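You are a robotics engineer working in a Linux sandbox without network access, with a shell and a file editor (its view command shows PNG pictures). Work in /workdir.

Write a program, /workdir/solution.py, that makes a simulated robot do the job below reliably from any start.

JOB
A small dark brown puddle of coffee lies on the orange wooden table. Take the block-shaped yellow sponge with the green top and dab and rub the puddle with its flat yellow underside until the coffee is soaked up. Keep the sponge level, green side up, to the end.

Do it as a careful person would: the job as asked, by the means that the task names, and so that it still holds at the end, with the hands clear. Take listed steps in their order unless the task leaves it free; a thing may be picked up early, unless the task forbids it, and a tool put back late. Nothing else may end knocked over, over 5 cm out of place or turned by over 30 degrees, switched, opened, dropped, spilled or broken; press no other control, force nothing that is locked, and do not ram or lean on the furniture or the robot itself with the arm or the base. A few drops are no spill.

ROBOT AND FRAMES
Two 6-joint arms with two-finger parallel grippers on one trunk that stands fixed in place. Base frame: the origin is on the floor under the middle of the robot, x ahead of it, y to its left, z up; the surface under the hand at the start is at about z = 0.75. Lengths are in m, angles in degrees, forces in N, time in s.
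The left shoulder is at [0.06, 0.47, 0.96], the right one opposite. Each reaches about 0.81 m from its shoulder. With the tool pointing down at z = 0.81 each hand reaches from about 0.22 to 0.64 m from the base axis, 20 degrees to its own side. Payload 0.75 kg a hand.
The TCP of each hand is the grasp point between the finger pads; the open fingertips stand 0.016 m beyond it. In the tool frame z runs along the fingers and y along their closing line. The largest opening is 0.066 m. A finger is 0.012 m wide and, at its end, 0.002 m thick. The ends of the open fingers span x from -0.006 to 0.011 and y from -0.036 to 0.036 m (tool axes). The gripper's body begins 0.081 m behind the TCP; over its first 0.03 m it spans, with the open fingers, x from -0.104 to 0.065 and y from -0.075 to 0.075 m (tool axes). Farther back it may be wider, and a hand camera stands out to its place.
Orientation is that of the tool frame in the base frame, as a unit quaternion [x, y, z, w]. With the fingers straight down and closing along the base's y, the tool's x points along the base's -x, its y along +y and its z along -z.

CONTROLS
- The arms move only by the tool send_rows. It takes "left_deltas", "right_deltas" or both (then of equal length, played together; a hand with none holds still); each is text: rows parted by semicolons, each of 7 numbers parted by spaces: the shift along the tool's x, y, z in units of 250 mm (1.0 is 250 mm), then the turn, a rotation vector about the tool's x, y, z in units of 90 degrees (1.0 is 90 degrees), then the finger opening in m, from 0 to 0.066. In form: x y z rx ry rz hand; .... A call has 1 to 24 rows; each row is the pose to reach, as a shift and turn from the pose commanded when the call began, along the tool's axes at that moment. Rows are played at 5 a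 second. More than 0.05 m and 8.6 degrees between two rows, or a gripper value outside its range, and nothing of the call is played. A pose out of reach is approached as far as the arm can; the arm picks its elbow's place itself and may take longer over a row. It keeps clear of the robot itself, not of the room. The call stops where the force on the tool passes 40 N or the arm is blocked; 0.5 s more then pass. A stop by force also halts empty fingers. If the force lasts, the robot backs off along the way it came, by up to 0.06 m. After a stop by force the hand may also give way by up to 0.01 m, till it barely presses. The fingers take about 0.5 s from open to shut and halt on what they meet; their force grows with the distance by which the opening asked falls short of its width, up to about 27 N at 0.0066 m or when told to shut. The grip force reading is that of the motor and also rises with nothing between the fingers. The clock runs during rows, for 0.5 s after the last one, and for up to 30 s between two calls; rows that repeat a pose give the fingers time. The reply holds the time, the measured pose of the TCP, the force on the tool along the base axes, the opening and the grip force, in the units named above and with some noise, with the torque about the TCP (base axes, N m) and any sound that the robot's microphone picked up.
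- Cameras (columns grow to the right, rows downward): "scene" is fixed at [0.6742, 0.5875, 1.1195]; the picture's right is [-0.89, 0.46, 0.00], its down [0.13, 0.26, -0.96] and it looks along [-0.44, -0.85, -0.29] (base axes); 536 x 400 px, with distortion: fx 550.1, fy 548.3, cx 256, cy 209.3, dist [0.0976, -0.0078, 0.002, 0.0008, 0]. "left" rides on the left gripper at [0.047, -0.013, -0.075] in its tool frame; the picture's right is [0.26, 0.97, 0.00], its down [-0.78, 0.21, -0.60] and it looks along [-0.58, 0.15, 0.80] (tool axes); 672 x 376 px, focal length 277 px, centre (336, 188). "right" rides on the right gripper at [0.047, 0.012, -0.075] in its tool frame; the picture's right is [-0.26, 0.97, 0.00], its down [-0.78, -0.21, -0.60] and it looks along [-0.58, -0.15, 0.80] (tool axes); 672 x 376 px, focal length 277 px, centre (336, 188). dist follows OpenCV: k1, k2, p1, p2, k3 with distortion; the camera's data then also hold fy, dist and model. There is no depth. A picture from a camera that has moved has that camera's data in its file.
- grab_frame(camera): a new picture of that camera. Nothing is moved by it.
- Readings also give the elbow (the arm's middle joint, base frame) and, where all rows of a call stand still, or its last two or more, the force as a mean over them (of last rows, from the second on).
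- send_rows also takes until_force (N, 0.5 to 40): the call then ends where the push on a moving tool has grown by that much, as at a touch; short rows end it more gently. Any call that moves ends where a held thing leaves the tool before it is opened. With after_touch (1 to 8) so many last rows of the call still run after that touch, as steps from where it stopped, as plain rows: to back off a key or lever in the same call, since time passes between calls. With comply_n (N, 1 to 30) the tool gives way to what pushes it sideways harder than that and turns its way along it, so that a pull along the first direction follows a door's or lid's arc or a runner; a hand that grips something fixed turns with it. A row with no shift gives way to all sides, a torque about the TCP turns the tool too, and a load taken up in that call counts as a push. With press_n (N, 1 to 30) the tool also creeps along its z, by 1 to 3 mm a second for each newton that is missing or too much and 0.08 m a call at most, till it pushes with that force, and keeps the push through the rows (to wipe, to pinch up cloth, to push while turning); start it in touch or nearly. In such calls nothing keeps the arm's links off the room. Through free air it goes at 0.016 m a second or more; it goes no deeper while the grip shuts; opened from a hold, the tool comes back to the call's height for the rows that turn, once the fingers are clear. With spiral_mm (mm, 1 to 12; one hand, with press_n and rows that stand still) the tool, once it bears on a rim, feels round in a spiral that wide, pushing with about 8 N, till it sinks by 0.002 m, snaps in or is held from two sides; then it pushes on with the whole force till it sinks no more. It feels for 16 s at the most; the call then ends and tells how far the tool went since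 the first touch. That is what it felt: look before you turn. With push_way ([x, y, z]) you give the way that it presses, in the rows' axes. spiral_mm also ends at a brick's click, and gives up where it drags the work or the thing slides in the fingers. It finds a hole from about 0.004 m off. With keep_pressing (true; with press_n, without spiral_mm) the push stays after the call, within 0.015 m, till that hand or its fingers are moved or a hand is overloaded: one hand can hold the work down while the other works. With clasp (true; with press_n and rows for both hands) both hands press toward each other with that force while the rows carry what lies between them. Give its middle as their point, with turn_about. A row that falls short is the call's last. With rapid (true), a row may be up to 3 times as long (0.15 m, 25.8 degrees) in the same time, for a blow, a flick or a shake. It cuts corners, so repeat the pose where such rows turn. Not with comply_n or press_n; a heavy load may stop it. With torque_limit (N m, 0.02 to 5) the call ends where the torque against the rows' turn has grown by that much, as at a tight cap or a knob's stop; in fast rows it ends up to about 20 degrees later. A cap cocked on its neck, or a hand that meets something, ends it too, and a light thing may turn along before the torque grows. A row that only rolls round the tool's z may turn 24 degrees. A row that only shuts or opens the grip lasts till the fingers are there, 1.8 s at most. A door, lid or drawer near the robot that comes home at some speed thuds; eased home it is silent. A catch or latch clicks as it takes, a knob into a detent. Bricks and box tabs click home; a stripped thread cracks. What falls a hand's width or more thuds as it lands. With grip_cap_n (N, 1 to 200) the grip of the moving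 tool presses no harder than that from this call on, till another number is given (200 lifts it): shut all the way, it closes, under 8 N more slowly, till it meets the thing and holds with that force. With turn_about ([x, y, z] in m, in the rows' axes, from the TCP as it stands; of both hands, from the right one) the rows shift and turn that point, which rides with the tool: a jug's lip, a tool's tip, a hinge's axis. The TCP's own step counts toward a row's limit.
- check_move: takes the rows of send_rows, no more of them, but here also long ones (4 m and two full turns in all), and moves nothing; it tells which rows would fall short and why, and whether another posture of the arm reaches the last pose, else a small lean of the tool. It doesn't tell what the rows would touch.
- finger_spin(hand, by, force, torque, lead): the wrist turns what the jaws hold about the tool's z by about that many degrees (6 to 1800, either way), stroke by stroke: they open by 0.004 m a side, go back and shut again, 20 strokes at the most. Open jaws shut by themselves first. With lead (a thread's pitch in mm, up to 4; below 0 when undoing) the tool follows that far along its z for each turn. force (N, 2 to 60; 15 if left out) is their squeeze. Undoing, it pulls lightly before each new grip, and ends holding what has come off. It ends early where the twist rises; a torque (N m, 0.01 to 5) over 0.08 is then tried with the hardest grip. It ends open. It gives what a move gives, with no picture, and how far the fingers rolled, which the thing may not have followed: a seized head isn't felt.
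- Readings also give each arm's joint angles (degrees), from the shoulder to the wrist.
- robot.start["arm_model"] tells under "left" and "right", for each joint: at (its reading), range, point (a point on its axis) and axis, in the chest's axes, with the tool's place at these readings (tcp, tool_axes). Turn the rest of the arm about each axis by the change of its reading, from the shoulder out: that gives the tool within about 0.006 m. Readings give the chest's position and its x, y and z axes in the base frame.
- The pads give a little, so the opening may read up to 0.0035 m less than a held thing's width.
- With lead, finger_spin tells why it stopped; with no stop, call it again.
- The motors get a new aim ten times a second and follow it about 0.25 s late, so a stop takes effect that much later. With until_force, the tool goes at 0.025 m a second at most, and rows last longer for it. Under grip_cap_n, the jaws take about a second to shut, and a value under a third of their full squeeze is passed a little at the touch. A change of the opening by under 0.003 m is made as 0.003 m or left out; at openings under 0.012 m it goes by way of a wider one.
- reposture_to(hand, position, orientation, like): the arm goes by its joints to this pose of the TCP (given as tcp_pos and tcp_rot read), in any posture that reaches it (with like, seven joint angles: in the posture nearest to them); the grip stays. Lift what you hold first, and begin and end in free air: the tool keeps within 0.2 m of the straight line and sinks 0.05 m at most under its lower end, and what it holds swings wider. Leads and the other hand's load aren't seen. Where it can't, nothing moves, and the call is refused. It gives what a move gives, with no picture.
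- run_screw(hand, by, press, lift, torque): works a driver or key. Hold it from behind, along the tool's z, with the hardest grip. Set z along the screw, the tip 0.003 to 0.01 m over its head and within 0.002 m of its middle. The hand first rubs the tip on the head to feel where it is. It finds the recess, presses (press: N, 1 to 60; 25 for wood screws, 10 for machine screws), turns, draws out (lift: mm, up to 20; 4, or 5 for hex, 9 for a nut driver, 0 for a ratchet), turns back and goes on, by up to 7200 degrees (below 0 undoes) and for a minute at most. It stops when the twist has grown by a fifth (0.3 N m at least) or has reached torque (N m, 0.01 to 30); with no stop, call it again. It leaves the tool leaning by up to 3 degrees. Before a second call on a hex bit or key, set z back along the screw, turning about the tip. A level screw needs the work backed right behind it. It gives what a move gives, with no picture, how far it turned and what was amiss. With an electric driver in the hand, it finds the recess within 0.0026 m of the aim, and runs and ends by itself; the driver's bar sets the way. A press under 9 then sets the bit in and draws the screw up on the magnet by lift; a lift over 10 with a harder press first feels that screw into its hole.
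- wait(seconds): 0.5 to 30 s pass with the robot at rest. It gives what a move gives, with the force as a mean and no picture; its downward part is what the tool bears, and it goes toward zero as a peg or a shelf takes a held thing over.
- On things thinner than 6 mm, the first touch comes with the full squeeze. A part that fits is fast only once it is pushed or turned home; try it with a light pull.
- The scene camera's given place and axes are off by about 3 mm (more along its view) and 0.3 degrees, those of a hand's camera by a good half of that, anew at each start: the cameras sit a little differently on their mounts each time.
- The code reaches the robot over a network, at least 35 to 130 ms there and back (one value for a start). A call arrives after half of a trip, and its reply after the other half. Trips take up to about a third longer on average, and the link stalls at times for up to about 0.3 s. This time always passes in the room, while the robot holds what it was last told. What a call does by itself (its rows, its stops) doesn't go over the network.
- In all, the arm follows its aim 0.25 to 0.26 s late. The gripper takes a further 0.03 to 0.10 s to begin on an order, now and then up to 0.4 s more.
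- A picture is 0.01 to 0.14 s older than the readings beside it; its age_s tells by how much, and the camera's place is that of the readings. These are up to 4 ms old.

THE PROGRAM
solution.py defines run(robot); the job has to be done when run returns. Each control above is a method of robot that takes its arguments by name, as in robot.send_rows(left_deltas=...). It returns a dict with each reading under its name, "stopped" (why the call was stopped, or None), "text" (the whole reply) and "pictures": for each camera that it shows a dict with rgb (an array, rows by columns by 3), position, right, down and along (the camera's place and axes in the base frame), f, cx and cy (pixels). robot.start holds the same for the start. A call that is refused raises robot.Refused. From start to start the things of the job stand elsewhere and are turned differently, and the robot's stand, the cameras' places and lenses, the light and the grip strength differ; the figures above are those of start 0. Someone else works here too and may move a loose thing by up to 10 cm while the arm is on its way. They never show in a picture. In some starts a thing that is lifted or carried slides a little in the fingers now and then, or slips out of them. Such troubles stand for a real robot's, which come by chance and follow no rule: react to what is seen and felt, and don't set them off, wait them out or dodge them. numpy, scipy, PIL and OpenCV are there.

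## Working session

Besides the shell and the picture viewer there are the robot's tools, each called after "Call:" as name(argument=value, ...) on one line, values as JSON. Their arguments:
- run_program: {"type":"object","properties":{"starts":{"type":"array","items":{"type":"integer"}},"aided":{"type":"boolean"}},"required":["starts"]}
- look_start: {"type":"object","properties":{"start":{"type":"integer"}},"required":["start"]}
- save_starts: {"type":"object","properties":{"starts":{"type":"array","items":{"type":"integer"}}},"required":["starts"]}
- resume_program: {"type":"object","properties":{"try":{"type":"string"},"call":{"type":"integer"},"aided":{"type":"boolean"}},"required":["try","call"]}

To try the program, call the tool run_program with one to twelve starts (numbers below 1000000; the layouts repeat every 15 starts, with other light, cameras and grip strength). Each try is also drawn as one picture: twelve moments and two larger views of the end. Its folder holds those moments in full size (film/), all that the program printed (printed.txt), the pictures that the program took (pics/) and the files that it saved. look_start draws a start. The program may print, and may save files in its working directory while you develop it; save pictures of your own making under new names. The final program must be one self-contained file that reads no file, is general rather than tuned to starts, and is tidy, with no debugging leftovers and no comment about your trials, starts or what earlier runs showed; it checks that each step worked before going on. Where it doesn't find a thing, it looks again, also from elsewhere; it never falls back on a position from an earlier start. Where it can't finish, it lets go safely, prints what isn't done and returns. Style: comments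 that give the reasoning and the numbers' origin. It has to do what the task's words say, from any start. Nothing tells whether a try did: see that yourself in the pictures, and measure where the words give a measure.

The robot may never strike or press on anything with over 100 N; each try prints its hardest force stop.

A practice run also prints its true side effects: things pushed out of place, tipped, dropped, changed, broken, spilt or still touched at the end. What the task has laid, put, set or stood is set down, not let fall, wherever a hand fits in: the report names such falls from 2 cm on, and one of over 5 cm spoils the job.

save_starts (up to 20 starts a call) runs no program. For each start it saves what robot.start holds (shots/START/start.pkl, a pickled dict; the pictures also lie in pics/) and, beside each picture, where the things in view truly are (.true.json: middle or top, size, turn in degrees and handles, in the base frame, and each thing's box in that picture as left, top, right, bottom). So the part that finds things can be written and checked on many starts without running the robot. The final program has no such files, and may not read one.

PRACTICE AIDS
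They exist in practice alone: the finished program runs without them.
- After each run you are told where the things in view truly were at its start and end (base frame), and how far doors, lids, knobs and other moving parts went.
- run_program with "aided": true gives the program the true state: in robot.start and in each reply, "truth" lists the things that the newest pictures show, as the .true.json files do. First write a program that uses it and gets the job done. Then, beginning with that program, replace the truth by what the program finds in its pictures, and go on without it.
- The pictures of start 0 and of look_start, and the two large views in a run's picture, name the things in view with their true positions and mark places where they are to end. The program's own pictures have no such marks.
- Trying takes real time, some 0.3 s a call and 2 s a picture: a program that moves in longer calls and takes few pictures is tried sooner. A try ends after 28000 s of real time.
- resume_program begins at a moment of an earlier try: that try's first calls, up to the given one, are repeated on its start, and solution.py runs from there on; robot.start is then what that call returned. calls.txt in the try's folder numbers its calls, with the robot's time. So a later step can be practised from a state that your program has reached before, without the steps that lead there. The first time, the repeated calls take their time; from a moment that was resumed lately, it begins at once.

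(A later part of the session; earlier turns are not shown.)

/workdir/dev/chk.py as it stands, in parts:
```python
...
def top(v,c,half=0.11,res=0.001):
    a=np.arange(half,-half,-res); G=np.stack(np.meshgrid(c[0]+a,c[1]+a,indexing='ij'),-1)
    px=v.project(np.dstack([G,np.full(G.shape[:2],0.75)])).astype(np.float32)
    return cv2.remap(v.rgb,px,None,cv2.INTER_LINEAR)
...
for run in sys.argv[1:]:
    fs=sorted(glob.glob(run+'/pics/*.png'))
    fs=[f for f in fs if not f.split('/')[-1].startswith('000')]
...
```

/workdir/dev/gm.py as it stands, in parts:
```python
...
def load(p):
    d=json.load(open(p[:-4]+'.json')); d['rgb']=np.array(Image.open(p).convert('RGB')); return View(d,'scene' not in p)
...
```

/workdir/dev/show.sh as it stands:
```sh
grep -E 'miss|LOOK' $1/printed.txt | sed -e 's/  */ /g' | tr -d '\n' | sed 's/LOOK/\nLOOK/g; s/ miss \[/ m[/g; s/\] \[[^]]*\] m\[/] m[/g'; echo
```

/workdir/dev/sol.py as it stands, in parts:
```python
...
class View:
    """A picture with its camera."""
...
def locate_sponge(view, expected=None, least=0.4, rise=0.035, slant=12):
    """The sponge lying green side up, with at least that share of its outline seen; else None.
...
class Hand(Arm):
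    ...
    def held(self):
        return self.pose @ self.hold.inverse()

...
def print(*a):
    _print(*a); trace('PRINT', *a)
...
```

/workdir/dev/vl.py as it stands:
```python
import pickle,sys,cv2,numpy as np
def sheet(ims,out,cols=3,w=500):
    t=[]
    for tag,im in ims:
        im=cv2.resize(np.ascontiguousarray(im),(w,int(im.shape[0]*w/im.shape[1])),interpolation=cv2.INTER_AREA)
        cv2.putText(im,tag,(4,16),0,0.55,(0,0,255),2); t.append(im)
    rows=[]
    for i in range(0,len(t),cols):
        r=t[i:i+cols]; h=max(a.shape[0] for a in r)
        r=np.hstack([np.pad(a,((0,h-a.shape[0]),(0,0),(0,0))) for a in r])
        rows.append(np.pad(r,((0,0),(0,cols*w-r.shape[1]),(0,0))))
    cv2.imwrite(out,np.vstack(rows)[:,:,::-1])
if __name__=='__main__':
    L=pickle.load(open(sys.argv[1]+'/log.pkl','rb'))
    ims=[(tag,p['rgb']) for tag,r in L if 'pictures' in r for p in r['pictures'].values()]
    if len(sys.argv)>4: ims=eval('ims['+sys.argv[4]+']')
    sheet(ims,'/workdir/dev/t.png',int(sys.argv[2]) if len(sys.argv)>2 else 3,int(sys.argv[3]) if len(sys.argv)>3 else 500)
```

Call:
run_program(starts=[301276,2001,2002,2003,2004,2005,2006,2007,2008,2009])

```text
start 301276: the program ran to its end; ended at 161 s after 132 calls; force stops 0; side effects: none; picture: runs/030_start301276/film.png
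truly, at the start (base frame, m): sponge middle [0.439, -0.136, 0.766]; cleaning dish middle [0.34, -0.33, 0.763], turned 180.0 degrees; front right bare motor middle [0.612, -0.084, 0.771], turned to -0.0 degrees (shut 0.0, open 360.0); third head strap link middle [0.67, 0.11, 0.762], turned to -0.0 degrees (shut -60.0, open 60.0); second head strap link middle [0.683, 0.081, 0.762], turned to -0.0 degrees (shut -60.0, open 60.0); fourth head strap link middle [0.691, 0.136, 0.762], turned to -0.0 degrees (shut -60.0, open 60.0)
truly, at the end (base frame, m): sponge middle [0.361, -0.028, 0.766]; cleaning dish middle [0.34, -0.33, 0.763], turned 180.0 degrees; toothbrush middle [0.28, -0.48, 0.758], turned -85.0 degrees; front right bare motor middle [0.612, -0.084, 0.771], turned to -0.0 degrees (shut 0.0, open 360.0); front left bare motor middle [0.663, -0.242, 0.771], turned to 0.0 degrees (shut 0.0, open 360.0)
truly, parts that move: front right bare motor turns from 0 (shut) to 360 (open) degrees: -0 at the start, -0 to -0 on the way, -0 at the end; third head strap link turns from -60 (shut) to 60 (open) degrees: -0 at the start, -0 to -0 on the way, -0 at the end; second head strap link turns from -60 (shut) to 60 (open) degrees: -0 at the start, -0 to -0 on the way, -0 at the end; fourth head strap link turns from -60 (shut) to 60 (open) degrees: -0 at the start, -0 to -0 on the way, -0 at the end; front left bare motor turns from 0 (shut) to 360 (open) degrees: 0 at the start, 0 to 0 on the way, 0 at the end; first head strap link turns from -60 (shut) to 60 (open) degrees: -0 at the start, -0 to -0 on the way, -0 at the end; fifth head strap link turns from -60 (shut) to 60 (open) degrees: -0 at the start, -0 to -0 on the way, -0 at the end; sixth head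 strap link turns from -60 (shut) to 60 (open) degrees: -0 at the start, -0 to -0 on the way, -0 at the end
The coffee is soaked up; the sponge lies level and the hands are clear.

start 2001: the program ran to its end; ended at 182 s after 141 calls; force stops 0; side effects: none; picture: runs/030_start2001/film.png
truly, at the start (base frame, m): sponge middle [0.526, -0.25, 0.766]; cleaning dish middle [0.39, -0.38, 0.763], turned 180.0 degrees; pliers middle [0.422, -0.53, 0.758], turned -100.0 degrees; toothbrush middle [0.33, -0.53, 0.758], turned -85.0 degrees; front right bare motor middle [0.662, -0.134, 0.771], turned to -0.0 degrees (shut 0.0, open 360.0); front left bare motor middle [0.713, -0.292, 0.771], turned to 0.0 degrees (shut 0.0, open 360.0); third head strap link middle [0.72, 0.06, 0.762], turned to -0.0 degrees (shut -60.0, open 60.0); fourth head strap link middle [0.741, 0.086, 0.762], turned to -0.0 degrees (shut -60.0, open 60.0); bare quadcopter middle [0.765, -0.188, 0.78], turned -162.0 degrees; second head strap link middle [0.733, 0.031, 0.762], turned to -0.0 degrees (shut -60.0, open 60.0); spiral cable wrap middle [0.758, 0.048, 0.756], turned 112.0 degrees; first head strap link middle [0.759, 0.016, 0.762], turned to -0.0 degrees (shut -60.0, open 60.0); fifth head strap link middle [0.776, 0.093, 0.762], turned to -0.0 degrees (shut -60.0, open 60.0); anticlockwise spare propeller middle [0.75, -0.526, 0.758], turned -90.0 degrees
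truly, at the end (base frame, m): sponge middle [0.368, -0.052, 0.766]; cleaning dish middle [0.39, -0.38, 0.763], turned 180.0 degrees; toothbrush middle [0.33, -0.53, 0.758], turned -85.0 degrees; pliers middle [0.422, -0.53, 0.758], turned -100.0 degrees
truly, parts that move: front right bare motor turns from 0 (shut) to 360 (open) degrees: -0 at the start, -0 to -0 on the way, -0 at the end; front left bare motor turns from 0 (shut) to 360 (open) degrees: 0 at the start, 0 to 0 on the way, 0 at the end; third head strap link turns from -60 (shut) to 60 (open) degrees: -0 at the start, -0 to -0 on the way, -0 at the end; fourth head strap link turns from -60 (shut) to 60 (open) degrees: -0 at the start, -0 to -0 on the way, -0 at the end; second head strap link turns from -60 (shut) to 60 (open) degrees: -0 at the start, -0 to -0 on the way, -0 at the end; first head strap link turns from -60 (shut) to 60 (open) degrees: -0 at the start, -0 to -0 on the way, -0 at the end; fifth head strap link turns from -60 (shut) to 60 (open) degrees: -0 at the start, -0 to -0 on the way, -0 at the end; sixth head strap link turns from -60 (shut) to 60 (open) degrees: -0 at the start, -0 to -0 on the way, -0 at the end
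The coffee is soaked up; the sponge lies level and the hands are clear.

start 2002: the program ran to its end; ended at 177 s after 143 calls; force stops 0; side effects: none; picture: runs/030_start2002/film.png
truly, at the start (base frame, m): sponge middle [0.345, -0.18, 0.766]; cleaning dish middle [0.39, -0.38, 0.763], turned 180.0 degrees; front right bare motor middle [0.662, -0.134, 0.771], turned to -0.0 degrees (shut 0.0, open 360.0); pliers middle [0.422, -0.53, 0.758], turned -100.0 degrees; toothbrush middle [0.33, -0.53, 0.758], turned -85.0 degrees
truly, at the end (base frame, m): sponge middle [0.345, -0.064, 0.766]; cleaning dish middle [0.39, -0.38, 0.763], turned 180.0 degrees; toothbrush middle [0.33, -0.53, 0.758], turned -85.0 degrees; pliers middle [0.422, -0.53, 0.758], turned -100.0 degrees
truly, parts that move: front right bare motor turns from 0 (shut) to 360 (open) degrees: -0 at the start, -0 to -0 on the way, -0 at the end; third head strap link turns from -60 (shut) to 60 (open) degrees: -0 at the start, -0 to -0 on the way, -0 at the end; fourth head strap link turns from -60 (shut) to 60 (open) degrees: -0 at the start, -0 to -0 on the way, -0 at the end; second head strap link turns from -60 (shut) to 60 (open) degrees: -0 at the start, -0 to -0 on the way, -0 at the end; fifth head strap link turns from -60 (shut) to 60 (open) degrees: -0 at the start, -0 to -0 on the way, -0 at the end; first head strap link turns from -60 (shut) to 60 (open) degrees: -0 at the start, -0 to -0 on the way, -0 at the end; sixth head strap link turns from -60 (shut) to 60 (open) degrees: -0 at the start, -0 to -0 on the way, -0 at the end; front left bare motor turns from 0 (shut) to 360 (open) degrees: 0 at the start, 0 to 0 on the way, 0 at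 the end
The coffee is soaked up; the sponge lies level and the hands are clear.

start 2003: the program ran to its end; ended at 174 s after 134 calls; force stops 0; side effects: none; picture: runs/030_start2003/film.png
truly, at the start (base frame, m): sponge middle [0.327, -0.154, 0.766]; cleaning dish middle [0.39, -0.33, 0.763], turned 180.0 degrees; front right bare motor middle [0.662, -0.084, 0.771], turned to -0.0 degrees (shut 0.0, open 360.0); toothbrush middle [0.33, -0.48, 0.758], turned -85.0 degrees; pliers middle [0.422, -0.48, 0.758], turned -100.0 degrees
truly, at the end (base frame, m): sponge middle [0.346, -0.068, 0.766]; cleaning dish middle [0.39, -0.33, 0.763], turned 180.0 degrees; pliers middle [0.422, -0.48, 0.758], turned -100.0 degrees
truly, parts that move: front right bare motor turns from 0 (shut) to 360 (open) degrees: -0 at the start, -0 to -0 on the way, -0 at the end; third head strap link turns from -60 (shut) to 60 (open) degrees: -0 at the start, -0 to -0 on the way, -0 at the end; fourth head strap link turns from -60 (shut) to 60 (open) degrees: -0 at the start, -0 to -0 on the way, -0 at the end; second head strap link turns from -60 (shut) to 60 (open) degrees: -0 at the start, -0 to -0 on the way, -0 at the end; first head strap link turns from -60 (shut) to 60 (open) degrees: -0 at the start, -0 to -0 on the way, -0 at the end; fifth head strap link turns from -60 (shut) to 60 (open) degrees: -0 at the start, -0 to -0 on the way, -0 at the end; sixth head strap link turns from -60 (shut) to 60 (open) degrees: -0 at the start, -0 to -0 on the way, -0 at the end; front left bare motor turns from 0 (shut) to 360 (open) degrees: 0 at the start, 0 to 0 on the way, 0 at the end
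The coffee is soaked up; the sponge lies level and the hands are clear.

start 2004: the program ran to its end; ended at 163 s after 132 calls; force stops 0; side effects: none; picture: runs/030_start2004/film.png
truly, at the start (base frame, m): sponge middle [0.335, -0.162, 0.766]; cleaning dish middle [0.34, -0.38, 0.763], turned 180.0 degrees; front right bare motor middle [0.612, -0.134, 0.771], turned to -0.0 degrees (shut 0.0, open 360.0); third head strap link middle [0.67, 0.06, 0.762], turned to -0.0 degrees (shut -60.0, open 60.0); fourth head strap link middle [0.691, 0.086, 0.762], turned to -0.0 degrees (shut -60.0, open 60.0); second head strap link middle [0.683, 0.031, 0.762], turned to -0.0 degrees (shut -60.0, open 60.0); spiral cable wrap middle [0.708, 0.048, 0.756], turned 112.0 degrees; first head strap link middle [0.709, 0.016, 0.762], turned to -0.0 degrees (shut -60.0, open 60.0); front left bare motor middle [0.663, -0.292, 0.771], turned to 0.0 degrees (shut 0.0, open 360.0); fifth head strap link middle [0.726, 0.093, 0.762], turned to -0.0 degrees (shut -60.0, open 60.0); pliers middle [0.372, -0.53, 0.758], turned -100.0 degrees; toothbrush middle [0.28, -0.53, 0.758], turned -85.0 degrees; sixth head strap link middle [0.758, 0.088, 0.762], turned to -0.0 degrees (shut -60.0, open 60.0); bare quadcopter middle [0.715, -0.188, 0.78], turned -162.0 degrees; seventh head strap link middle [0.788, 0.098, 0.761], turned to -0.0 degrees (shut -60.0, open 60.0); rear right bare motor middle [0.754, -0.088, 0.771], turned to -0.0 degrees (shut 0.0, open 360.0)
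truly, at the end (base frame, m): sponge middle [0.314, -0.085, 0.766]; cleaning dish middle [0.34, -0.38, 0.763], turned 180.0 degrees; toothbrush middle [0.28, -0.53, 0.758], turned -85.0 degrees; front right bare motor middle [0.612, -0.134, 0.771], turned to -0.0 degrees (shut 0.0, open 360.0); front left bare motor middle [0.663, -0.292, 0.771], turned to 0.0 degrees (shut 0.0, open 360.0)
truly, parts that move: front right bare motor turns from 0 (shut) to 360 (open) degrees: -0 at the start, -0 to -0 on the way, -0 at the end; third head strap link turns from -60 (shut) to 60 (open) degrees: -0 at the start, -0 to -0 on the way, -0 at the end; fourth head strap link turns from -60 (shut) to 60 (open) degrees: -0 at the start, -0 to -0 on the way, -0 at the end; second head strap link turns from -60 (shut) to 60 (open) degrees: -0 at the start, -0 to -0 on the way, -0 at the end; first head strap link turns from -60 (shut) to 60 (open) degrees: -0 at the start, -0 to -0 on the way, -0 at the end; front left bare motor turns from 0 (shut) to 360 (open) degrees: 0 at the start, 0 to 0 on the way, 0 at the end; fifth head strap link turns from -60 (shut) to 60 (open) degrees: -0 at the start, -0 to -0 on the way, -0 at the end; sixth head strap link turns from -60 (shut) to 60 (open) degrees: -0 at the start, -0 to -0 on the way, -0 at the end
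The coffee is soaked up; the sponge lies level and the hands are clear.

start 2005: the program ran to its end; ended at 197 s after 141 calls; force stops 0; side effects: none; picture: runs/030_start2005/film.png
truly, at the start (base frame, m): sponge middle [0.334, -0.107, 0.766]; cleaning dish middle [0.39, -0.38, 0.763], turned 180.0 degrees; front right bare motor middle [0.662, -0.134, 0.771], turned to -0.0 degrees (shut 0.0, open 360.0); front left bare motor middle [0.713, -0.292, 0.771], turned to 0.0 degrees (shut 0.0, open 360.0); third head strap link middle [0.72, 0.06, 0.762], turned to -0.0 degrees (shut -60.0, open 60.0); pliers middle [0.422, -0.53, 0.758], turned -100.0 degrees; bare quadcopter middle [0.765, -0.188, 0.78], turned -162.0 degrees; toothbrush middle [0.33, -0.53, 0.758], turned -85.0 degrees; fourth head strap link middle [0.741, 0.086, 0.762], turned to -0.0 degrees (shut -60.0, open 60.0); second head strap link middle [0.733, 0.031, 0.762], turned to -0.0 degrees (shut -60.0, open 60.0)
truly, at the end (base frame, m): sponge middle [0.354, -0.051, 0.766]; cleaning dish middle [0.39, -0.38, 0.763], turned 180.0 degrees
truly, parts that move: front right bare motor turns from 0 (shut) to 360 (open) degrees: -0 at the start, -0 to -0 on the way, -0 at the end; front left bare motor turns from 0 (shut) to 360 (open) degrees: 0 at the start, 0 to 0 on the way, 0 at the end; third head strap link turns from -60 (shut) to 60 (open) degrees: -0 at the start, -0 to -0 on the way, -0 at the end; fourth head strap link turns from -60 (shut) to 60 (open) degrees: -0 at the start, -0 to -0 on the way, -0 at the end; second head strap link turns from -60 (shut) to 60 (open) degrees: -0 at the start, -0 to -0 on the way, -0 at the end; first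 head strap link turns from -60 (shut) to 60 (open) degrees: -0 at the start, -0 to -0 on the way, -0 at the end; fifth head strap link turns from -60 (shut) to 60 (open) degrees: -0 at the start, -0 to -0 on the way, -0 at the end; rear right bare motor turns from 0 (shut) to 360 (open) degrees: -0 at the start, -0 to -0 on the way, -0 at the end
The coffee is soaked up; the sponge lies level and the hands are clear.

start 2006: the program ran to its end; ended at 192 s after 155 calls; force stops 0; side effects: none; picture: runs/030_start2006/film.png
truly, at the start (base frame, m): sponge middle [0.374, -0.104, 0.766]; cleaning dish middle [0.34, -0.38, 0.763], turned 180.0 degrees; front right bare motor middle [0.612, -0.134, 0.771], turned to -0.0 degrees (shut 0.0, open 360.0); third head strap link middle [0.67, 0.06, 0.762], turned to -0.0 degrees (shut -60.0, open 60.0); second head strap link middle [0.683, 0.031, 0.762], turned to -0.0 degrees (shut -60.0, open 60.0); fourth head strap link middle [0.691, 0.086, 0.762], turned to -0.0 degrees (shut -60.0, open 60.0)
truly, at the end (base frame, m): sponge middle [0.324, -0.083, 0.766]; cleaning dish middle [0.34, -0.38, 0.763], turned 180.0 degrees; front right bare motor middle [0.612, -0.134, 0.771], turned to -0.0 degrees (shut 0.0, open 360.0); front left bare motor middle [0.663, -0.292, 0.771], turned to 0.0 degrees (shut 0.0, open 360.0)
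truly, parts that move: front right bare motor turns from 0 (shut) to 360 (open) degrees: -0 at the start, -0 to -0 on the way, -0 at the end; third head strap link turns from -60 (shut) to 60 (open) degrees: -0 at the start, -0 to -0 on the way, -0 at the end; second head strap link turns from -60 (shut) to 60 (open) degrees: -0 at the start, -0 to -0 on the way, -0 at the end; fourth head strap link turns from -60 (shut) to 60 (open) degrees: -0 at the start, -0 to -0 on the way, -0 at the end; front left bare motor turns from 0 (shut) to 360 (open) degrees: 0 at the start, 0 to 0 on the way, 0 at the end; first head strap link turns from -60 (shut) to 60 (open) degrees: -0 at the start, -0 to -0 on the way, -0 at the end; fifth head strap link turns from -60 (shut) to 60 (open) degrees: -0 at the start, -0 to -0 on the way, -0 at the end; sixth head strap link turns from -60 (shut) to 60 (open) degrees: -0 at the start, -0 to -0 on the way, -0 at the end
The coffee is soaked up; the sponge lies level and the hands are clear.

start 2007: the program ran to its end; ended at 172 s after 133 calls; force stops 0; side effects: none; picture: runs/030_start2007/film.png
truly, at the start (base frame, m): sponge middle [0.32, -0.197, 0.766]; cleaning dish middle [0.39, -0.38, 0.763], turned 180.0 degrees; pliers middle [0.422, -0.53, 0.758], turned -100.0 degrees; toothbrush middle [0.33, -0.53, 0.758], turned -85.0 degrees; front right bare motor middle [0.662, -0.134, 0.771], turned to -0.0 degrees (shut 0.0, open 360.0); front left bare motor middle [0.713, -0.292, 0.771], turned to 0.0 degrees (shut 0.0, open 360.0); bare quadcopter middle [0.765, -0.188, 0.78], turned -162.0 degrees
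truly, at the end (base frame, m): sponge middle [0.358, -0.053, 0.766]; cleaning dish middle [0.39, -0.38, 0.763], turned 180.0 degrees; toothbrush middle [0.33, -0.53, 0.758], turned -85.0 degrees; pliers middle [0.422, -0.53, 0.758], turned -100.0 degrees
truly, parts that move: front right bare motor turns from 0 (shut) to 360 (open) degrees: -0 at the start, -0 to -0 on the way, -0 at the end; front left bare motor turns from 0 (shut) to 360 (open) degrees: 0 at the start, 0 to 0 on the way, 0 at the end; third head strap link turns from -60 (shut) to 60 (open) degrees: -0 at the start, -0 to -0 on the way, -0 at the end; fourth head strap link turns from -60 (shut) to 60 (open) degrees: -0 at the start, -0 to -0 on the way, -0 at the end; second head strap link turns from -60 (shut) to 60 (open) degrees: -0 at the start, -0 to -0 on the way, -0 at the end; first head strap link turns from -60 (shut) to 60 (open) degrees: -0 at the start, -0 to -0 on the way, -0 at the end; fifth head strap link turns from -60 (shut) to 60 (open) degrees: -0 at the start, -0 to -0 on the way, -0 at the end; sixth head strap link turns from -60 (shut) to 60 (open) degrees: -0 at the start, -0 to -0 on the way, -0 at the end
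The coffee is soaked up; the sponge lies level and the hands are clear.

start 2008: the program ran to its end; ended at 146 s after 111 calls; force stops 0; side effects: none; picture: runs/030_start2008/film.png
truly, at the start (base frame, m): sponge middle [0.401, -0.058, 0.766]; cleaning dish middle [0.34, -0.33, 0.763], turned 180.0 degrees; front right bare motor middle [0.612, -0.084, 0.771], turned to -0.0 degrees (shut 0.0, open 360.0); pliers middle [0.372, -0.48, 0.758], turned -100.0 degrees; toothbrush middle [0.28, -0.48, 0.758], turned -85.0 degrees
truly, at the end (base frame, m): sponge middle [0.392, -0.032, 0.766]; cleaning dish middle [0.34, -0.33, 0.763], turned 180.0 degrees; toothbrush middle [0.28, -0.48, 0.758], turned -85.0 degrees; pliers middle [0.372, -0.48, 0.758], turned -100.0 degrees; front left bare motor middle [0.663, -0.242, 0.771], turned to 0.0 degrees (shut 0.0, open 360.0); front right bare motor middle [0.612, -0.084, 0.771], turned to -0.0 degrees (shut 0.0, open 360.0)
truly, parts that move: front right bare motor turns from 0 (shut) to 360 (open) degrees: -0 at the start, -0 to -0 on the way, -0 at the end; front left bare motor turns from 0 (shut) to 360 (open) degrees: 0 at the start, 0 to 0 on the way, 0 at the end; third head strap link turns from -60 (shut) to 60 (open) degrees: -0 at the start, -0 to -0 on the way, -0 at the end; fourth head strap link turns from -60 (shut) to 60 (open) degrees: -0 at the start, -0 to -0 on the way, -0 at the end; second head strap link turns from -60 (shut) to 60 (open) degrees: -0 at the start, -0 to -0 on the way, -0 at the end; fifth head strap link turns from -60 (shut) to 60 (open) degrees: -0 at the start, -0 to -0 on the way, -0 at the end; first head strap link turns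 from -60 (shut) to 60 (open) degrees: -0 at the start, -0 to -0 on the way, -0 at the end; sixth head strap link turns from -60 (shut) to 60 (open) degrees: -0 at the start, -0 to -0 on the way, -0 at the end
The coffee is soaked up; the sponge lies level and the hands are clear.

start 2009: the program ran to its end; ended at 174 s after 136 calls; force stops 0; side effects: none; picture: runs/030_start2009/film.png
truly, at the start (base frame, m): sponge middle [0.401, -0.095, 0.766]; cleaning dish middle [0.34, -0.33, 0.763], turned 180.0 degrees; front right bare motor middle [0.612, -0.084, 0.771], turned to -0.0 degrees (shut 0.0, open 360.0); pliers middle [0.372, -0.48, 0.758], turned -100.0 degrees; toothbrush middle [0.28, -0.48, 0.758], turned -85.0 degrees; front left bare motor middle [0.663, -0.242, 0.771], turned to 0.0 degrees (shut 0.0, open 360.0); third head strap link middle [0.67, 0.11, 0.762], turned to -0.0 degrees (shut -60.0, open 60.0)
truly, at the end (base frame, m): sponge middle [0.372, -0.05, 0.766]; cleaning dish middle [0.34, -0.33, 0.763], turned 180.0 degrees; toothbrush middle [0.28, -0.48, 0.758], turned -85.0 degrees; front left bare motor middle [0.663, -0.242, 0.771], turned to 0.0 degrees (shut 0.0, open 360.0); front right bare motor middle [0.612, -0.084, 0.771], turned to -0.0 degrees (shut 0.0, open 360.0)
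truly, parts that move: front right bare motor turns from 0 (shut) to 360 (open) degrees: -0 at the start, -0 to -0 on the way, -0 at the end; front left bare motor turns from 0 (shut) to 360 (open) degrees: 0 at the start, 0 to 0 on the way, 0 at the end; third head strap link turns from -60 (shut) to 60 (open) degrees: -0 at the start, -0 to -0 on the way, -0 at the end; fourth head strap link turns from -60 (shut) to 60 (open) degrees: -0 at the start, -0 to -0 on the way, -0 at the end; second head strap link turns from -60 (shut) to 60 (open) degrees: -0 at the start, -0 to -0 on the way, -0 at the end; fifth head strap link turns from -60 (shut) to 60 (open) degrees: -0 at the start, -0 to -0 on the way, -0 at the end; first head strap link turns from -60 (shut) to 60 (open) degrees: -0 at the start, -0 to -0 on the way, -0 at the end; sixth head strap link turns from -60 (shut) to 60 (open) degrees: -0 at the start, -0 to -0 on the way, -0 at the end
The coffee is soaked up; the sponge lies level and the hands are clear.
```

```bash
cd /workdir/dev; python chk.py ../runs/030_*; cp t.png t_030.png
```

```text
(no output)
```

View /workdir/dev/t_030.png

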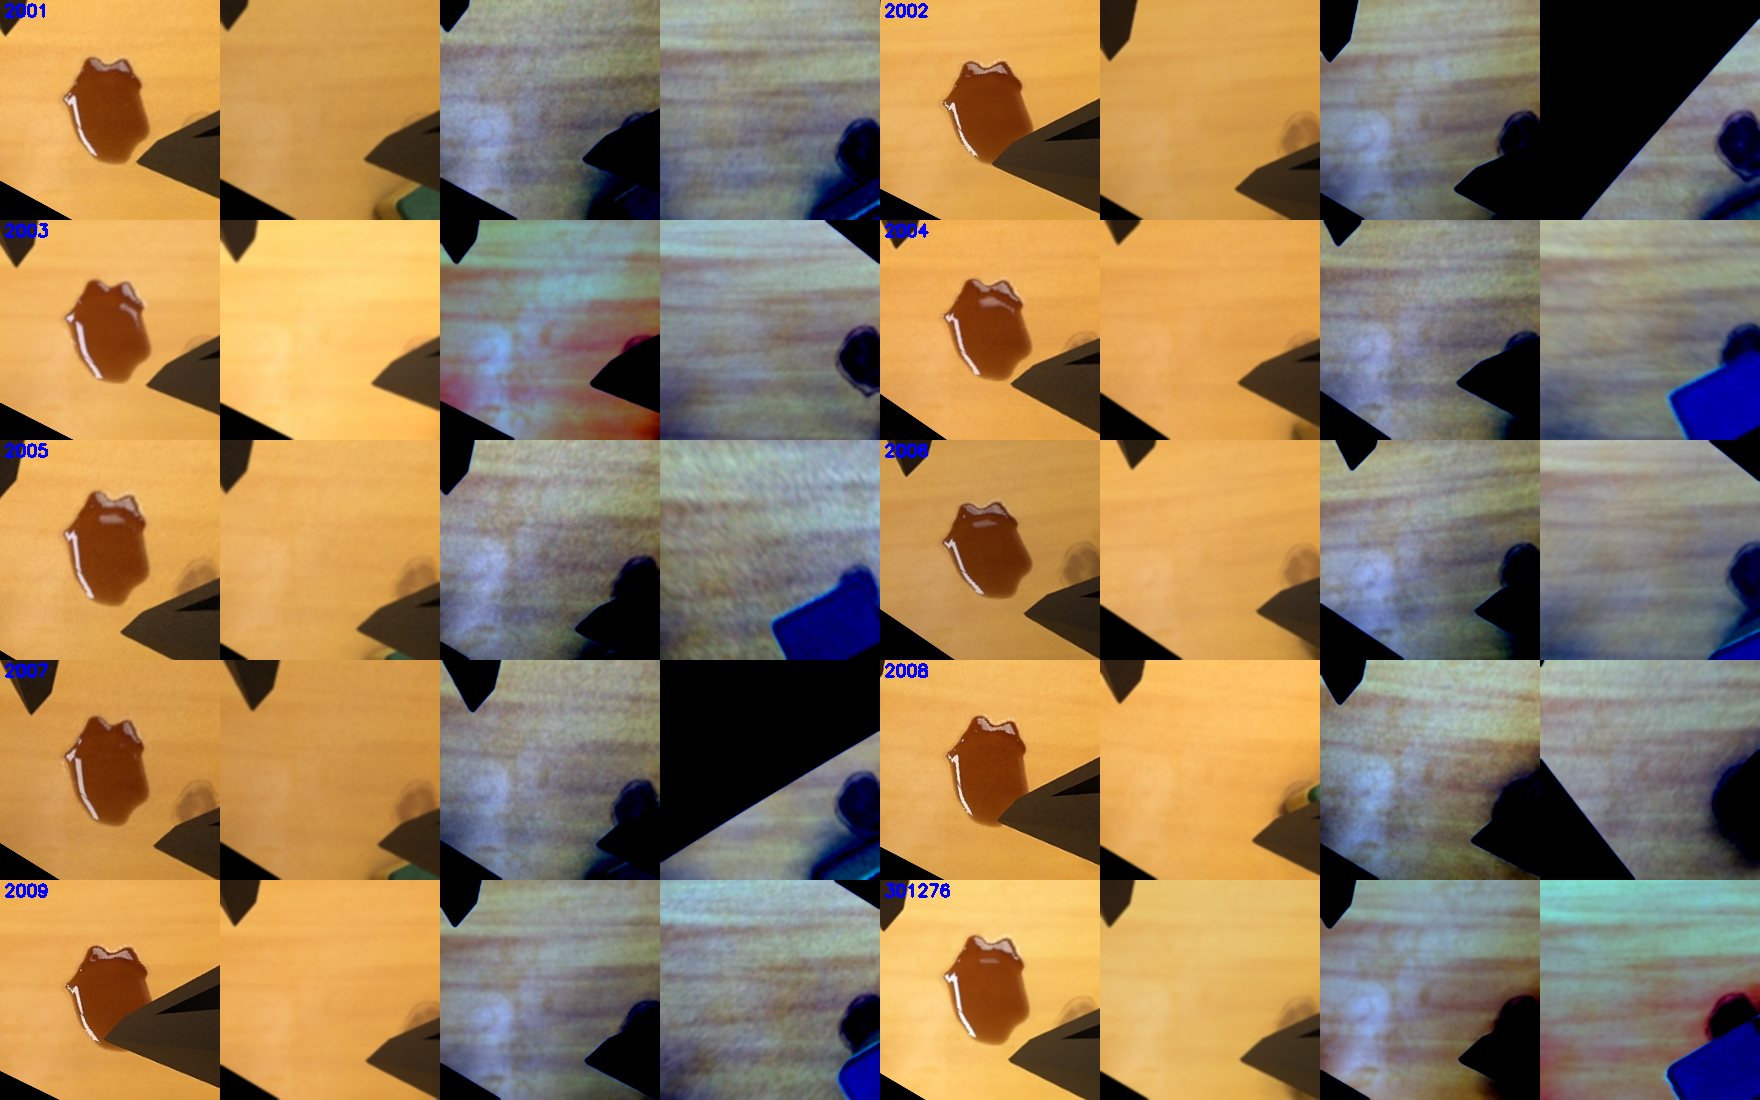

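Call:
run_program(starts=[2010,2011,2012,2013,2014,2015])

```text
start 2010: the program ran to its end; ended at 205 s after 152 calls; force stops 0; side effects: none; picture: runs/031_start2010/film.png
truly, at the start (base frame, m): sponge middle [0.526, -0.132, 0.766]; cleaning dish middle [0.39, -0.33, 0.763], turned 180.0 degrees; front right bare motor middle [0.662, -0.084, 0.771], turned to -0.0 degrees (shut 0.0, open 360.0); toothbrush middle [0.33, -0.48, 0.758], turned -85.0 degrees
truly, at the end (base frame, m): sponge middle [0.398, -0.033, 0.766]; cleaning dish middle [0.39, -0.33, 0.763], turned 180.0 degrees; pliers middle [0.422, -0.48, 0.758], turned -100.0 degrees
truly, parts that move: front right bare motor turns from 0 (shut) to 360 (open) degrees: -0 at the start, -0 to -0 on the way, -0 at the end; third head strap link turns from -60 (shut) to 60 (open) degrees: -0 at the start, -0 to -0 on the way, -0 at the end; fourth head strap link turns from -60 (shut) to 60 (open) degrees: -0 at the start, -0 to -0 on the way, -0 at the end; second head strap link turns from -60 (shut) to 60 (open) degrees: -0 at the start, -0 to -0 on the way, -0 at the end; first head strap link turns from -60 (shut) to 60 (open) degrees: -0 at the start, -0 to -0 on the way, -0 at the end; fifth head strap link turns from -60 (shut) to 60 (open) degrees: -0 at the start, -0 to -0 on the way, -0 at the end; sixth head strap link turns from -60 (shut) to 60 (open) degrees: -0 at the start, -0 to -0 on the way, -0 at the end; front left bare motor turns from 0 (shut) to 360 (open) degrees: 0 at the start, 0 to 0 on the way, 0 at the end
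The coffee is soaked up; the sponge lies level and the hands are clear.

start 2011: the program ran to its end; ended at 196 s after 147 calls; force stops 0; side effects: none; picture: runs/031_start2011/film.png
truly, at the start (base frame, m): sponge middle [0.439, -0.136, 0.766]; cleaning dish middle [0.34, -0.33, 0.763], turned -180.0 degrees; front right bare motor middle [0.612, -0.084, 0.771], turned to -0.0 degrees (shut 0.0, open 360.0); third head strap link middle [0.67, 0.111, 0.762], turned to -0.0 degrees (shut -60.0, open 60.0); pliers middle [0.372, -0.48, 0.758], turned -100.0 degrees; toothbrush middle [0.28, -0.48, 0.758], turned -85.0 degrees; second head strap link middle [0.683, 0.082, 0.762], turned to -0.0 degrees (shut -60.0, open 60.0); fourth head strap link middle [0.691, 0.137, 0.762], turned to -0.0 degrees (shut -60.0, open 60.0); front left bare motor middle [0.663, -0.242, 0.771], turned to 0.0 degrees (shut 0.0, open 360.0)
truly, at the end (base frame, m): sponge middle [0.366, -0.029, 0.766]; cleaning dish middle [0.34, -0.33, 0.763], turned -180.0 degrees; front right bare motor middle [0.612, -0.084, 0.771], turned to -0.0 degrees (shut 0.0, open 360.0); front left bare motor middle [0.663, -0.242, 0.771], turned to 0.0 degrees (shut 0.0, open 360.0)
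truly, parts that move: front right bare motor turns from 0 (shut) to 360 (open) degrees: -0 at the start, -0 to -0 on the way, -0 at the end; third head strap link turns from -60 (shut) to 60 (open) degrees: -0 at the start, -0 to -0 on the way, -0 at the end; second head strap link turns from -60 (shut) to 60 (open) degrees: -0 at the start, -0 to -0 on the way, -0 at the end; fourth head strap link turns from -60 (shut) to 60 (open) degrees: -0 at the start, -0 to -0 on the way, -0 at the end; front left bare motor turns from 0 (shut) to 360 (open) degrees: 0 at the start, 0 to 0 on the way, 0 at the end; fifth head strap link turns from -60 (shut) to 60 (open) degrees: -0 at the start, -0 to -0 on the way, -0 at the end; first head strap link turns from -60 (shut) to 60 (open) degrees: -0 at the start, -0 to -0 on the way, -0 at the end; rear right bare motor turns from 0 (shut) to 360 (open) degrees: -0 at the start, -0 to -0 on the way, -0 at the end
The coffee is soaked up; the sponge lies level and the hands are clear.

start 2012: the program ran to its end; ended at 172 s after 134 calls; force stops 0; side effects: none; picture: runs/031_start2012/film.png
truly, at the start (base frame, m): sponge middle [0.394, -0.216, 0.766]; cleaning dish middle [0.34, -0.38, 0.763], turned 180.0 degrees; pliers middle [0.372, -0.53, 0.758], turned -100.0 degrees; toothbrush middle [0.28, -0.53, 0.758], turned -85.0 degrees; front right bare motor middle [0.612, -0.134, 0.771], turned to -0.0 degrees (shut 0.0, open 360.0); front left bare motor middle [0.663, -0.292, 0.771], turned to 0.0 degrees (shut 0.0, open 360.0)
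truly, at the end (base frame, m): sponge middle [0.32, -0.059, 0.766]; cleaning dish middle [0.34, -0.38, 0.763], turned 180.0 degrees; toothbrush middle [0.28, -0.53, 0.758], turned -85.0 degrees; pliers middle [0.372, -0.53, 0.758], turned -100.0 degrees; front right bare motor middle [0.612, -0.134, 0.771], turned to -0.0 degrees (shut 0.0, open 360.0); front left bare motor middle [0.663, -0.292, 0.771], turned to 0.0 degrees (shut 0.0, open 360.0)
truly, parts that move: front right bare motor turns from 0 (shut) to 360 (open) degrees: -0 at the start, -0 to -0 on the way, -0 at the end; front left bare motor turns from 0 (shut) to 360 (open) degrees: 0 at the start, 0 to 0 on the way, 0 at the end; third head strap link turns from -60 (shut) to 60 (open) degrees: -0 at the start, -0 to -0 on the way, -0 at the end; fourth head strap link turns from -60 (shut) to 60 (open) degrees: -0 at the start, -0 to -0 on the way, -0 at the end; second head strap link turns from -60 (shut) to 60 (open) degrees: -0 at the start, -0 to -0 on the way, -0 at the end; first head strap link turns from -60 (shut) to 60 (open) degrees: -0 at the start, -0 to -0 on the way, -0 at the end; fifth head strap link turns from -60 (shut) to 60 (open) degrees: -0 at the start, -0 to -0 on the way, -0 at the end; sixth head strap link turns from -60 (shut) to 60 (open) degrees: -0 at the start, -0 to -0 on the way, -0 at the end
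The coffee is soaked up; the sponge lies level and the hands are clear.

start 2013: the program ran to its end; ended at 180 s after 144 calls; force stops 0; side effects: none; picture: runs/031_start2013/film.png
truly, at the start (base frame, m): sponge middle [0.425, -0.207, 0.766]; cleaning dish middle [0.34, -0.33, 0.763], turned 180.0 degrees; pliers middle [0.372, -0.48, 0.758], turned -100.0 degrees; toothbrush middle [0.28, -0.48, 0.758], turned -85.0 degrees; front right bare motor middle [0.612, -0.084, 0.771], turned to -0.0 degrees (shut 0.0, open 360.0); front left bare motor middle [0.663, -0.242, 0.771], turned to 0.0 degrees (shut 0.0, open 360.0)
truly, at the end (base frame, m): sponge middle [0.343, -0.069, 0.766]; cleaning dish middle [0.34, -0.33, 0.763], turned 180.0 degrees; toothbrush middle [0.28, -0.48, 0.758], turned -85.0 degrees; pliers middle [0.372, -0.48, 0.758], turned -100.0 degrees; front left bare motor middle [0.663, -0.242, 0.771], turned to 0.0 degrees (shut 0.0, open 360.0)
truly, parts that move: front right bare motor turns from 0 (shut) to 360 (open) degrees: -0 at the start, -0 to -0 on the way, -0 at the end; front left bare motor turns from 0 (shut) to 360 (open) degrees: 0 at the start, 0 to 0 on the way, 0 at the end; third head strap link turns from -60 (shut) to 60 (open) degrees: -0 at the start, -0 to -0 on the way, -0 at the end; fourth head strap link turns from -60 (shut) to 60 (open) degrees: -0 at the start, -0 to -0 on the way, -0 at the end; second head strap link turns from -60 (shut) to 60 (open) degrees: -0 at the start, -0 to -0 on the way, -0 at the end; first head strap link turns from -60 (shut) to 60 (open) degrees: -0 at the start, -0 to -0 on the way, -0 at the end; fifth head strap link turns from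 -60 (shut) to 60 (open) degrees: -0 at the start, -0 to -0 on the way, -0 at the end; sixth head strap link turns from -60 (shut) to 60 (open) degrees: -0 at the start, -0 to -0 on the way, -0 at the end
The coffee is soaked up; the sponge lies level and the hands are clear.

start 2014: the program ran to its end; ended at 175 s after 137 calls; force stops 0; side effects: none; picture: runs/031_start2014/film.png
truly, at the start (base frame, m): sponge middle [0.388, -0.082, 0.766]; cleaning dish middle [0.34, -0.33, 0.763], turned -180.0 degrees; front right bare motor middle [0.612, -0.084, 0.771], turned to -0.0 degrees (shut 0.0, open 360.0); third head strap link middle [0.67, 0.111, 0.762], turned to -0.0 degrees (shut -60.0, open 60.0); fourth head strap link middle [0.691, 0.137, 0.762], turned to -0.0 degrees (shut -60.0, open 60.0); second head strap link middle [0.683, 0.082, 0.762], turned to -0.0 degrees (shut -60.0, open 60.0); pliers middle [0.372, -0.48, 0.758], turned -100.0 degrees; toothbrush middle [0.28, -0.48, 0.758], turned -85.0 degrees; front left bare motor middle [0.663, -0.242, 0.771], turned to 0.0 degrees (shut 0.0, open 360.0); spiral cable wrap middle [0.708, 0.098, 0.756], turned 112.0 degrees; fifth head strap link middle [0.726, 0.143, 0.762], turned to -0.0 degrees (shut -60.0, open 60.0); first head strap link middle [0.709, 0.066, 0.762], turned to -0.0 degrees (shut -60.0, open 60.0)
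truly, at the end (base frame, m): sponge middle [0.373, -0.049, 0.766]; cleaning dish middle [0.34, -0.33, 0.763], turned -180.0 degrees; toothbrush middle [0.28, -0.48, 0.758], turned -85.0 degrees; front left bare motor middle [0.663, -0.242, 0.771], turned to 0.0 degrees (shut 0.0, open 360.0); front right bare motor middle [0.612, -0.084, 0.771], turned to -0.0 degrees (shut 0.0, open 360.0)
truly, parts that move: front right bare motor turns from 0 (shut) to 360 (open) degrees: -0 at the start, -0 to -0 on the way, -0 at the end; third head strap link turns from -60 (shut) to 60 (open) degrees: -0 at the start, -0 to -0 on the way, -0 at the end; fourth head strap link turns from -60 (shut) to 60 (open) degrees: -0 at the start, -0 to -0 on the way, -0 at the end; second head strap link turns from -60 (shut) to 60 (open) degrees: -0 at the start, -0 to -0 on the way, -0 at the end; front left bare motor turns from 0 (shut) to 360 (open) degrees: 0 at the start, 0 to 0 on the way, 0 at the end; fifth head strap link turns from -60 (shut) to 60 (open) degrees: -0 at the start, -0 to -0 on the way, -0 at the end; first head strap link turns from -60 (shut) to 60 (open) degrees: -0 at the start, -0 to -0 on the way, -0 at the end; sixth head strap link turns from -60 (shut) to 60 (open) degrees: -0 at the start, -0 to -0 on the way, -0 at the end
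The coffee is soaked up; the sponge lies level and the hands are clear.

start 2015: the program ran to its end; ended at 205 s after 149 calls; force stops 0; side effects: none; picture: runs/031_start2015/film.png
truly, at the start (base frame, m): sponge middle [0.323, -0.173, 0.766]; cleaning dish middle [0.39, -0.38, 0.763], turned -180.0 degrees; pliers middle [0.422, -0.53, 0.758], turned -100.0 degrees; toothbrush middle [0.33, -0.53, 0.758], turned -85.0 degrees; third head strap link middle [0.72, 0.061, 0.762], turned to -0.0 degrees (shut -60.0, open 60.0); front left bare motor middle [0.713, -0.292, 0.771], turned to 0.0 degrees (shut 0.0, open 360.0); fourth head strap link middle [0.741, 0.087, 0.762], turned to -0.0 degrees (shut -60.0, open 60.0); second head strap link middle [0.733, 0.032, 0.762], turned to -0.0 degrees (shut -60.0, open 60.0); spiral cable wrap middle [0.758, 0.048, 0.756], turned 112.0 degrees; first head strap link middle [0.759, 0.016, 0.762], turned to -0.0 degrees (shut -60.0, open 60.0); fifth head strap link middle [0.776, 0.093, 0.762], turned to -0.0 degrees (shut -60.0, open 60.0); bare quadcopter middle [0.766, -0.188, 0.78], turned -162.0 degrees
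truly, at the end (base frame, m): sponge middle [0.362, -0.049, 0.766]; cleaning dish middle [0.39, -0.38, 0.763], turned -180.0 degrees; toothbrush middle [0.33, -0.53, 0.758], turned -85.0 degrees; pliers middle [0.422, -0.53, 0.758], turned -100.0 degrees
truly, parts that move: third head strap link turns from -60 (shut) to 60 (open) degrees: -0 at the start, -0 to -0 on the way, -0 at the end; front left bare motor turns from 0 (shut) to 360 (open) degrees: 0 at the start, 0 to 0 on the way, 0 at the end; fourth head strap link turns from -60 (shut) to 60 (open) degrees: -0 at the start, -0 to -0 on the way, -0 at the end; second head strap link turns from -60 (shut) to 60 (open) degrees: -0 at the start, -0 to -0 on the way, -0 at the end; first head strap link turns from -60 (shut) to 60 (open) degrees: -0 at the start, -0 to -0 on the way, -0 at the end; fifth head strap link turns from -60 (shut) to 60 (open) degrees: -0 at the start, -0 to -0 on the way, -0 at the end; front right bare motor turns from 0 (shut) to 360 (open) degrees: -0 at the start, -0 to -0 on the way, -0 at the end; sixth head strap link turns from -60 (shut) to 60 (open) degrees: -0 at the start, -0 to -0 on the way, -0 at the end
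The coffee is soaked up; the sponge lies level and the hands are clear.
```

```bash
cd /workdir/dev; python chk.py ../runs/031_*; cp t.png t_031.png
cat > lev.py <<'E'
"""Sponge tilt in every hand picture of a try, against the first look of that grasp; overlap of outlines while held."""
import sys,glob,json,sol
from sol import *
from vl import sheet
from PIL import Image
def pic(f):
    d=json.load(open(f[:-4]+'.json')); d['rgb']=np.array(Image.open(f).convert('RGB')); return View(d,'scene' not in f)
ends=[];worst=[]
for run in sys.argv[1:]:
    fs=[f for f in sorted(glob.glob(run+'/pics/*.png')) if not f.split('/')[-1].startswith('000')]
    ref=None;top=(0,None)
    for f in fs:
        if 'scene' in f: ref=None; continue
        v=pic(f)
        if v.pos[2]>0.95: continue
        s=locate_sponge(v,None,0.45,rise=0.08,slant=45)
        if s is None: continue
        if ref is None: ref=s
        a=np.degrees(np.arccos(min(1,s.rot[:,2]@ref.rot[:,2])))
        if a>top[0]: top=(a,f)
    name=run.split('start')[-1]
    print(name,'largest tilt %.1f'%top[0],top[1].split('/')[-1],'|',open(run+'/printed.txt').read().strip().replace('\n',' / ')[:60])
    ends.append((name,np.array(Image.open(run+'/film.png').convert('RGB'))[600:,50:590]))
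    worst.append((name+' %.0f'%top[0],pic(top[1]).rgb.astype(np.uint8)[:,100:600]))
sheet(ends,'t_end.png',4,400); sheet(worst,'t_worst.png',4,400)
E
python lev.py ../runs/030_* ../runs/031_*
```

```text
2001 largest tilt 4.9 075_left.png | The coffee is soaked up; the sponge lies level and the hands
2002 largest tilt 1.2 023_right.png | The coffee is soaked up; the sponge lies level and the hands
2003 largest tilt 1.8 048_right.png | The coffee is soaked up; the sponge lies level and the hands
2004 largest tilt 2.5 069_left.png | The coffee is soaked up; the sponge lies level and the hands
2005 largest tilt 1.1 046_right.png | The coffee is soaked up; the sponge lies level and the hands
2006 largest tilt 1.4 080_left.png | The coffee is soaked up; the sponge lies level and the hands
2007 largest tilt 1.9 025_right.png | The coffee is soaked up; the sponge lies level and the hands
2008 largest tilt 0.8 028_left.png | The coffee is soaked up; the sponge lies level and the hands
2009 largest tilt 1.3 055_right.png | The coffee is soaked up; the sponge lies level and the hands
301276 largest tilt 1.0 033_right.png | The coffee is soaked up; the sponge lies level and the hands
2010 largest tilt 2.1 075_left.png | The coffee is soaked up; the sponge lies level and the hands
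2011 largest tilt 1.0 065_left.png | The coffee is soaked up; the sponge lies level and the hands
2012 largest tilt 3.0 024_right.png | The coffee is soaked up; the sponge lies level and the hands
2013 largest tilt 1.9 053_right.png | The coffee is soaked up; the sponge lies level and the hands
2014 largest tilt 1.2 051_right.png | The coffee is soaked up; the sponge lies level and the hands
2015 largest tilt 1.7 046_right.png | The coffee is soaked up; the sponge lies level and the hands
```

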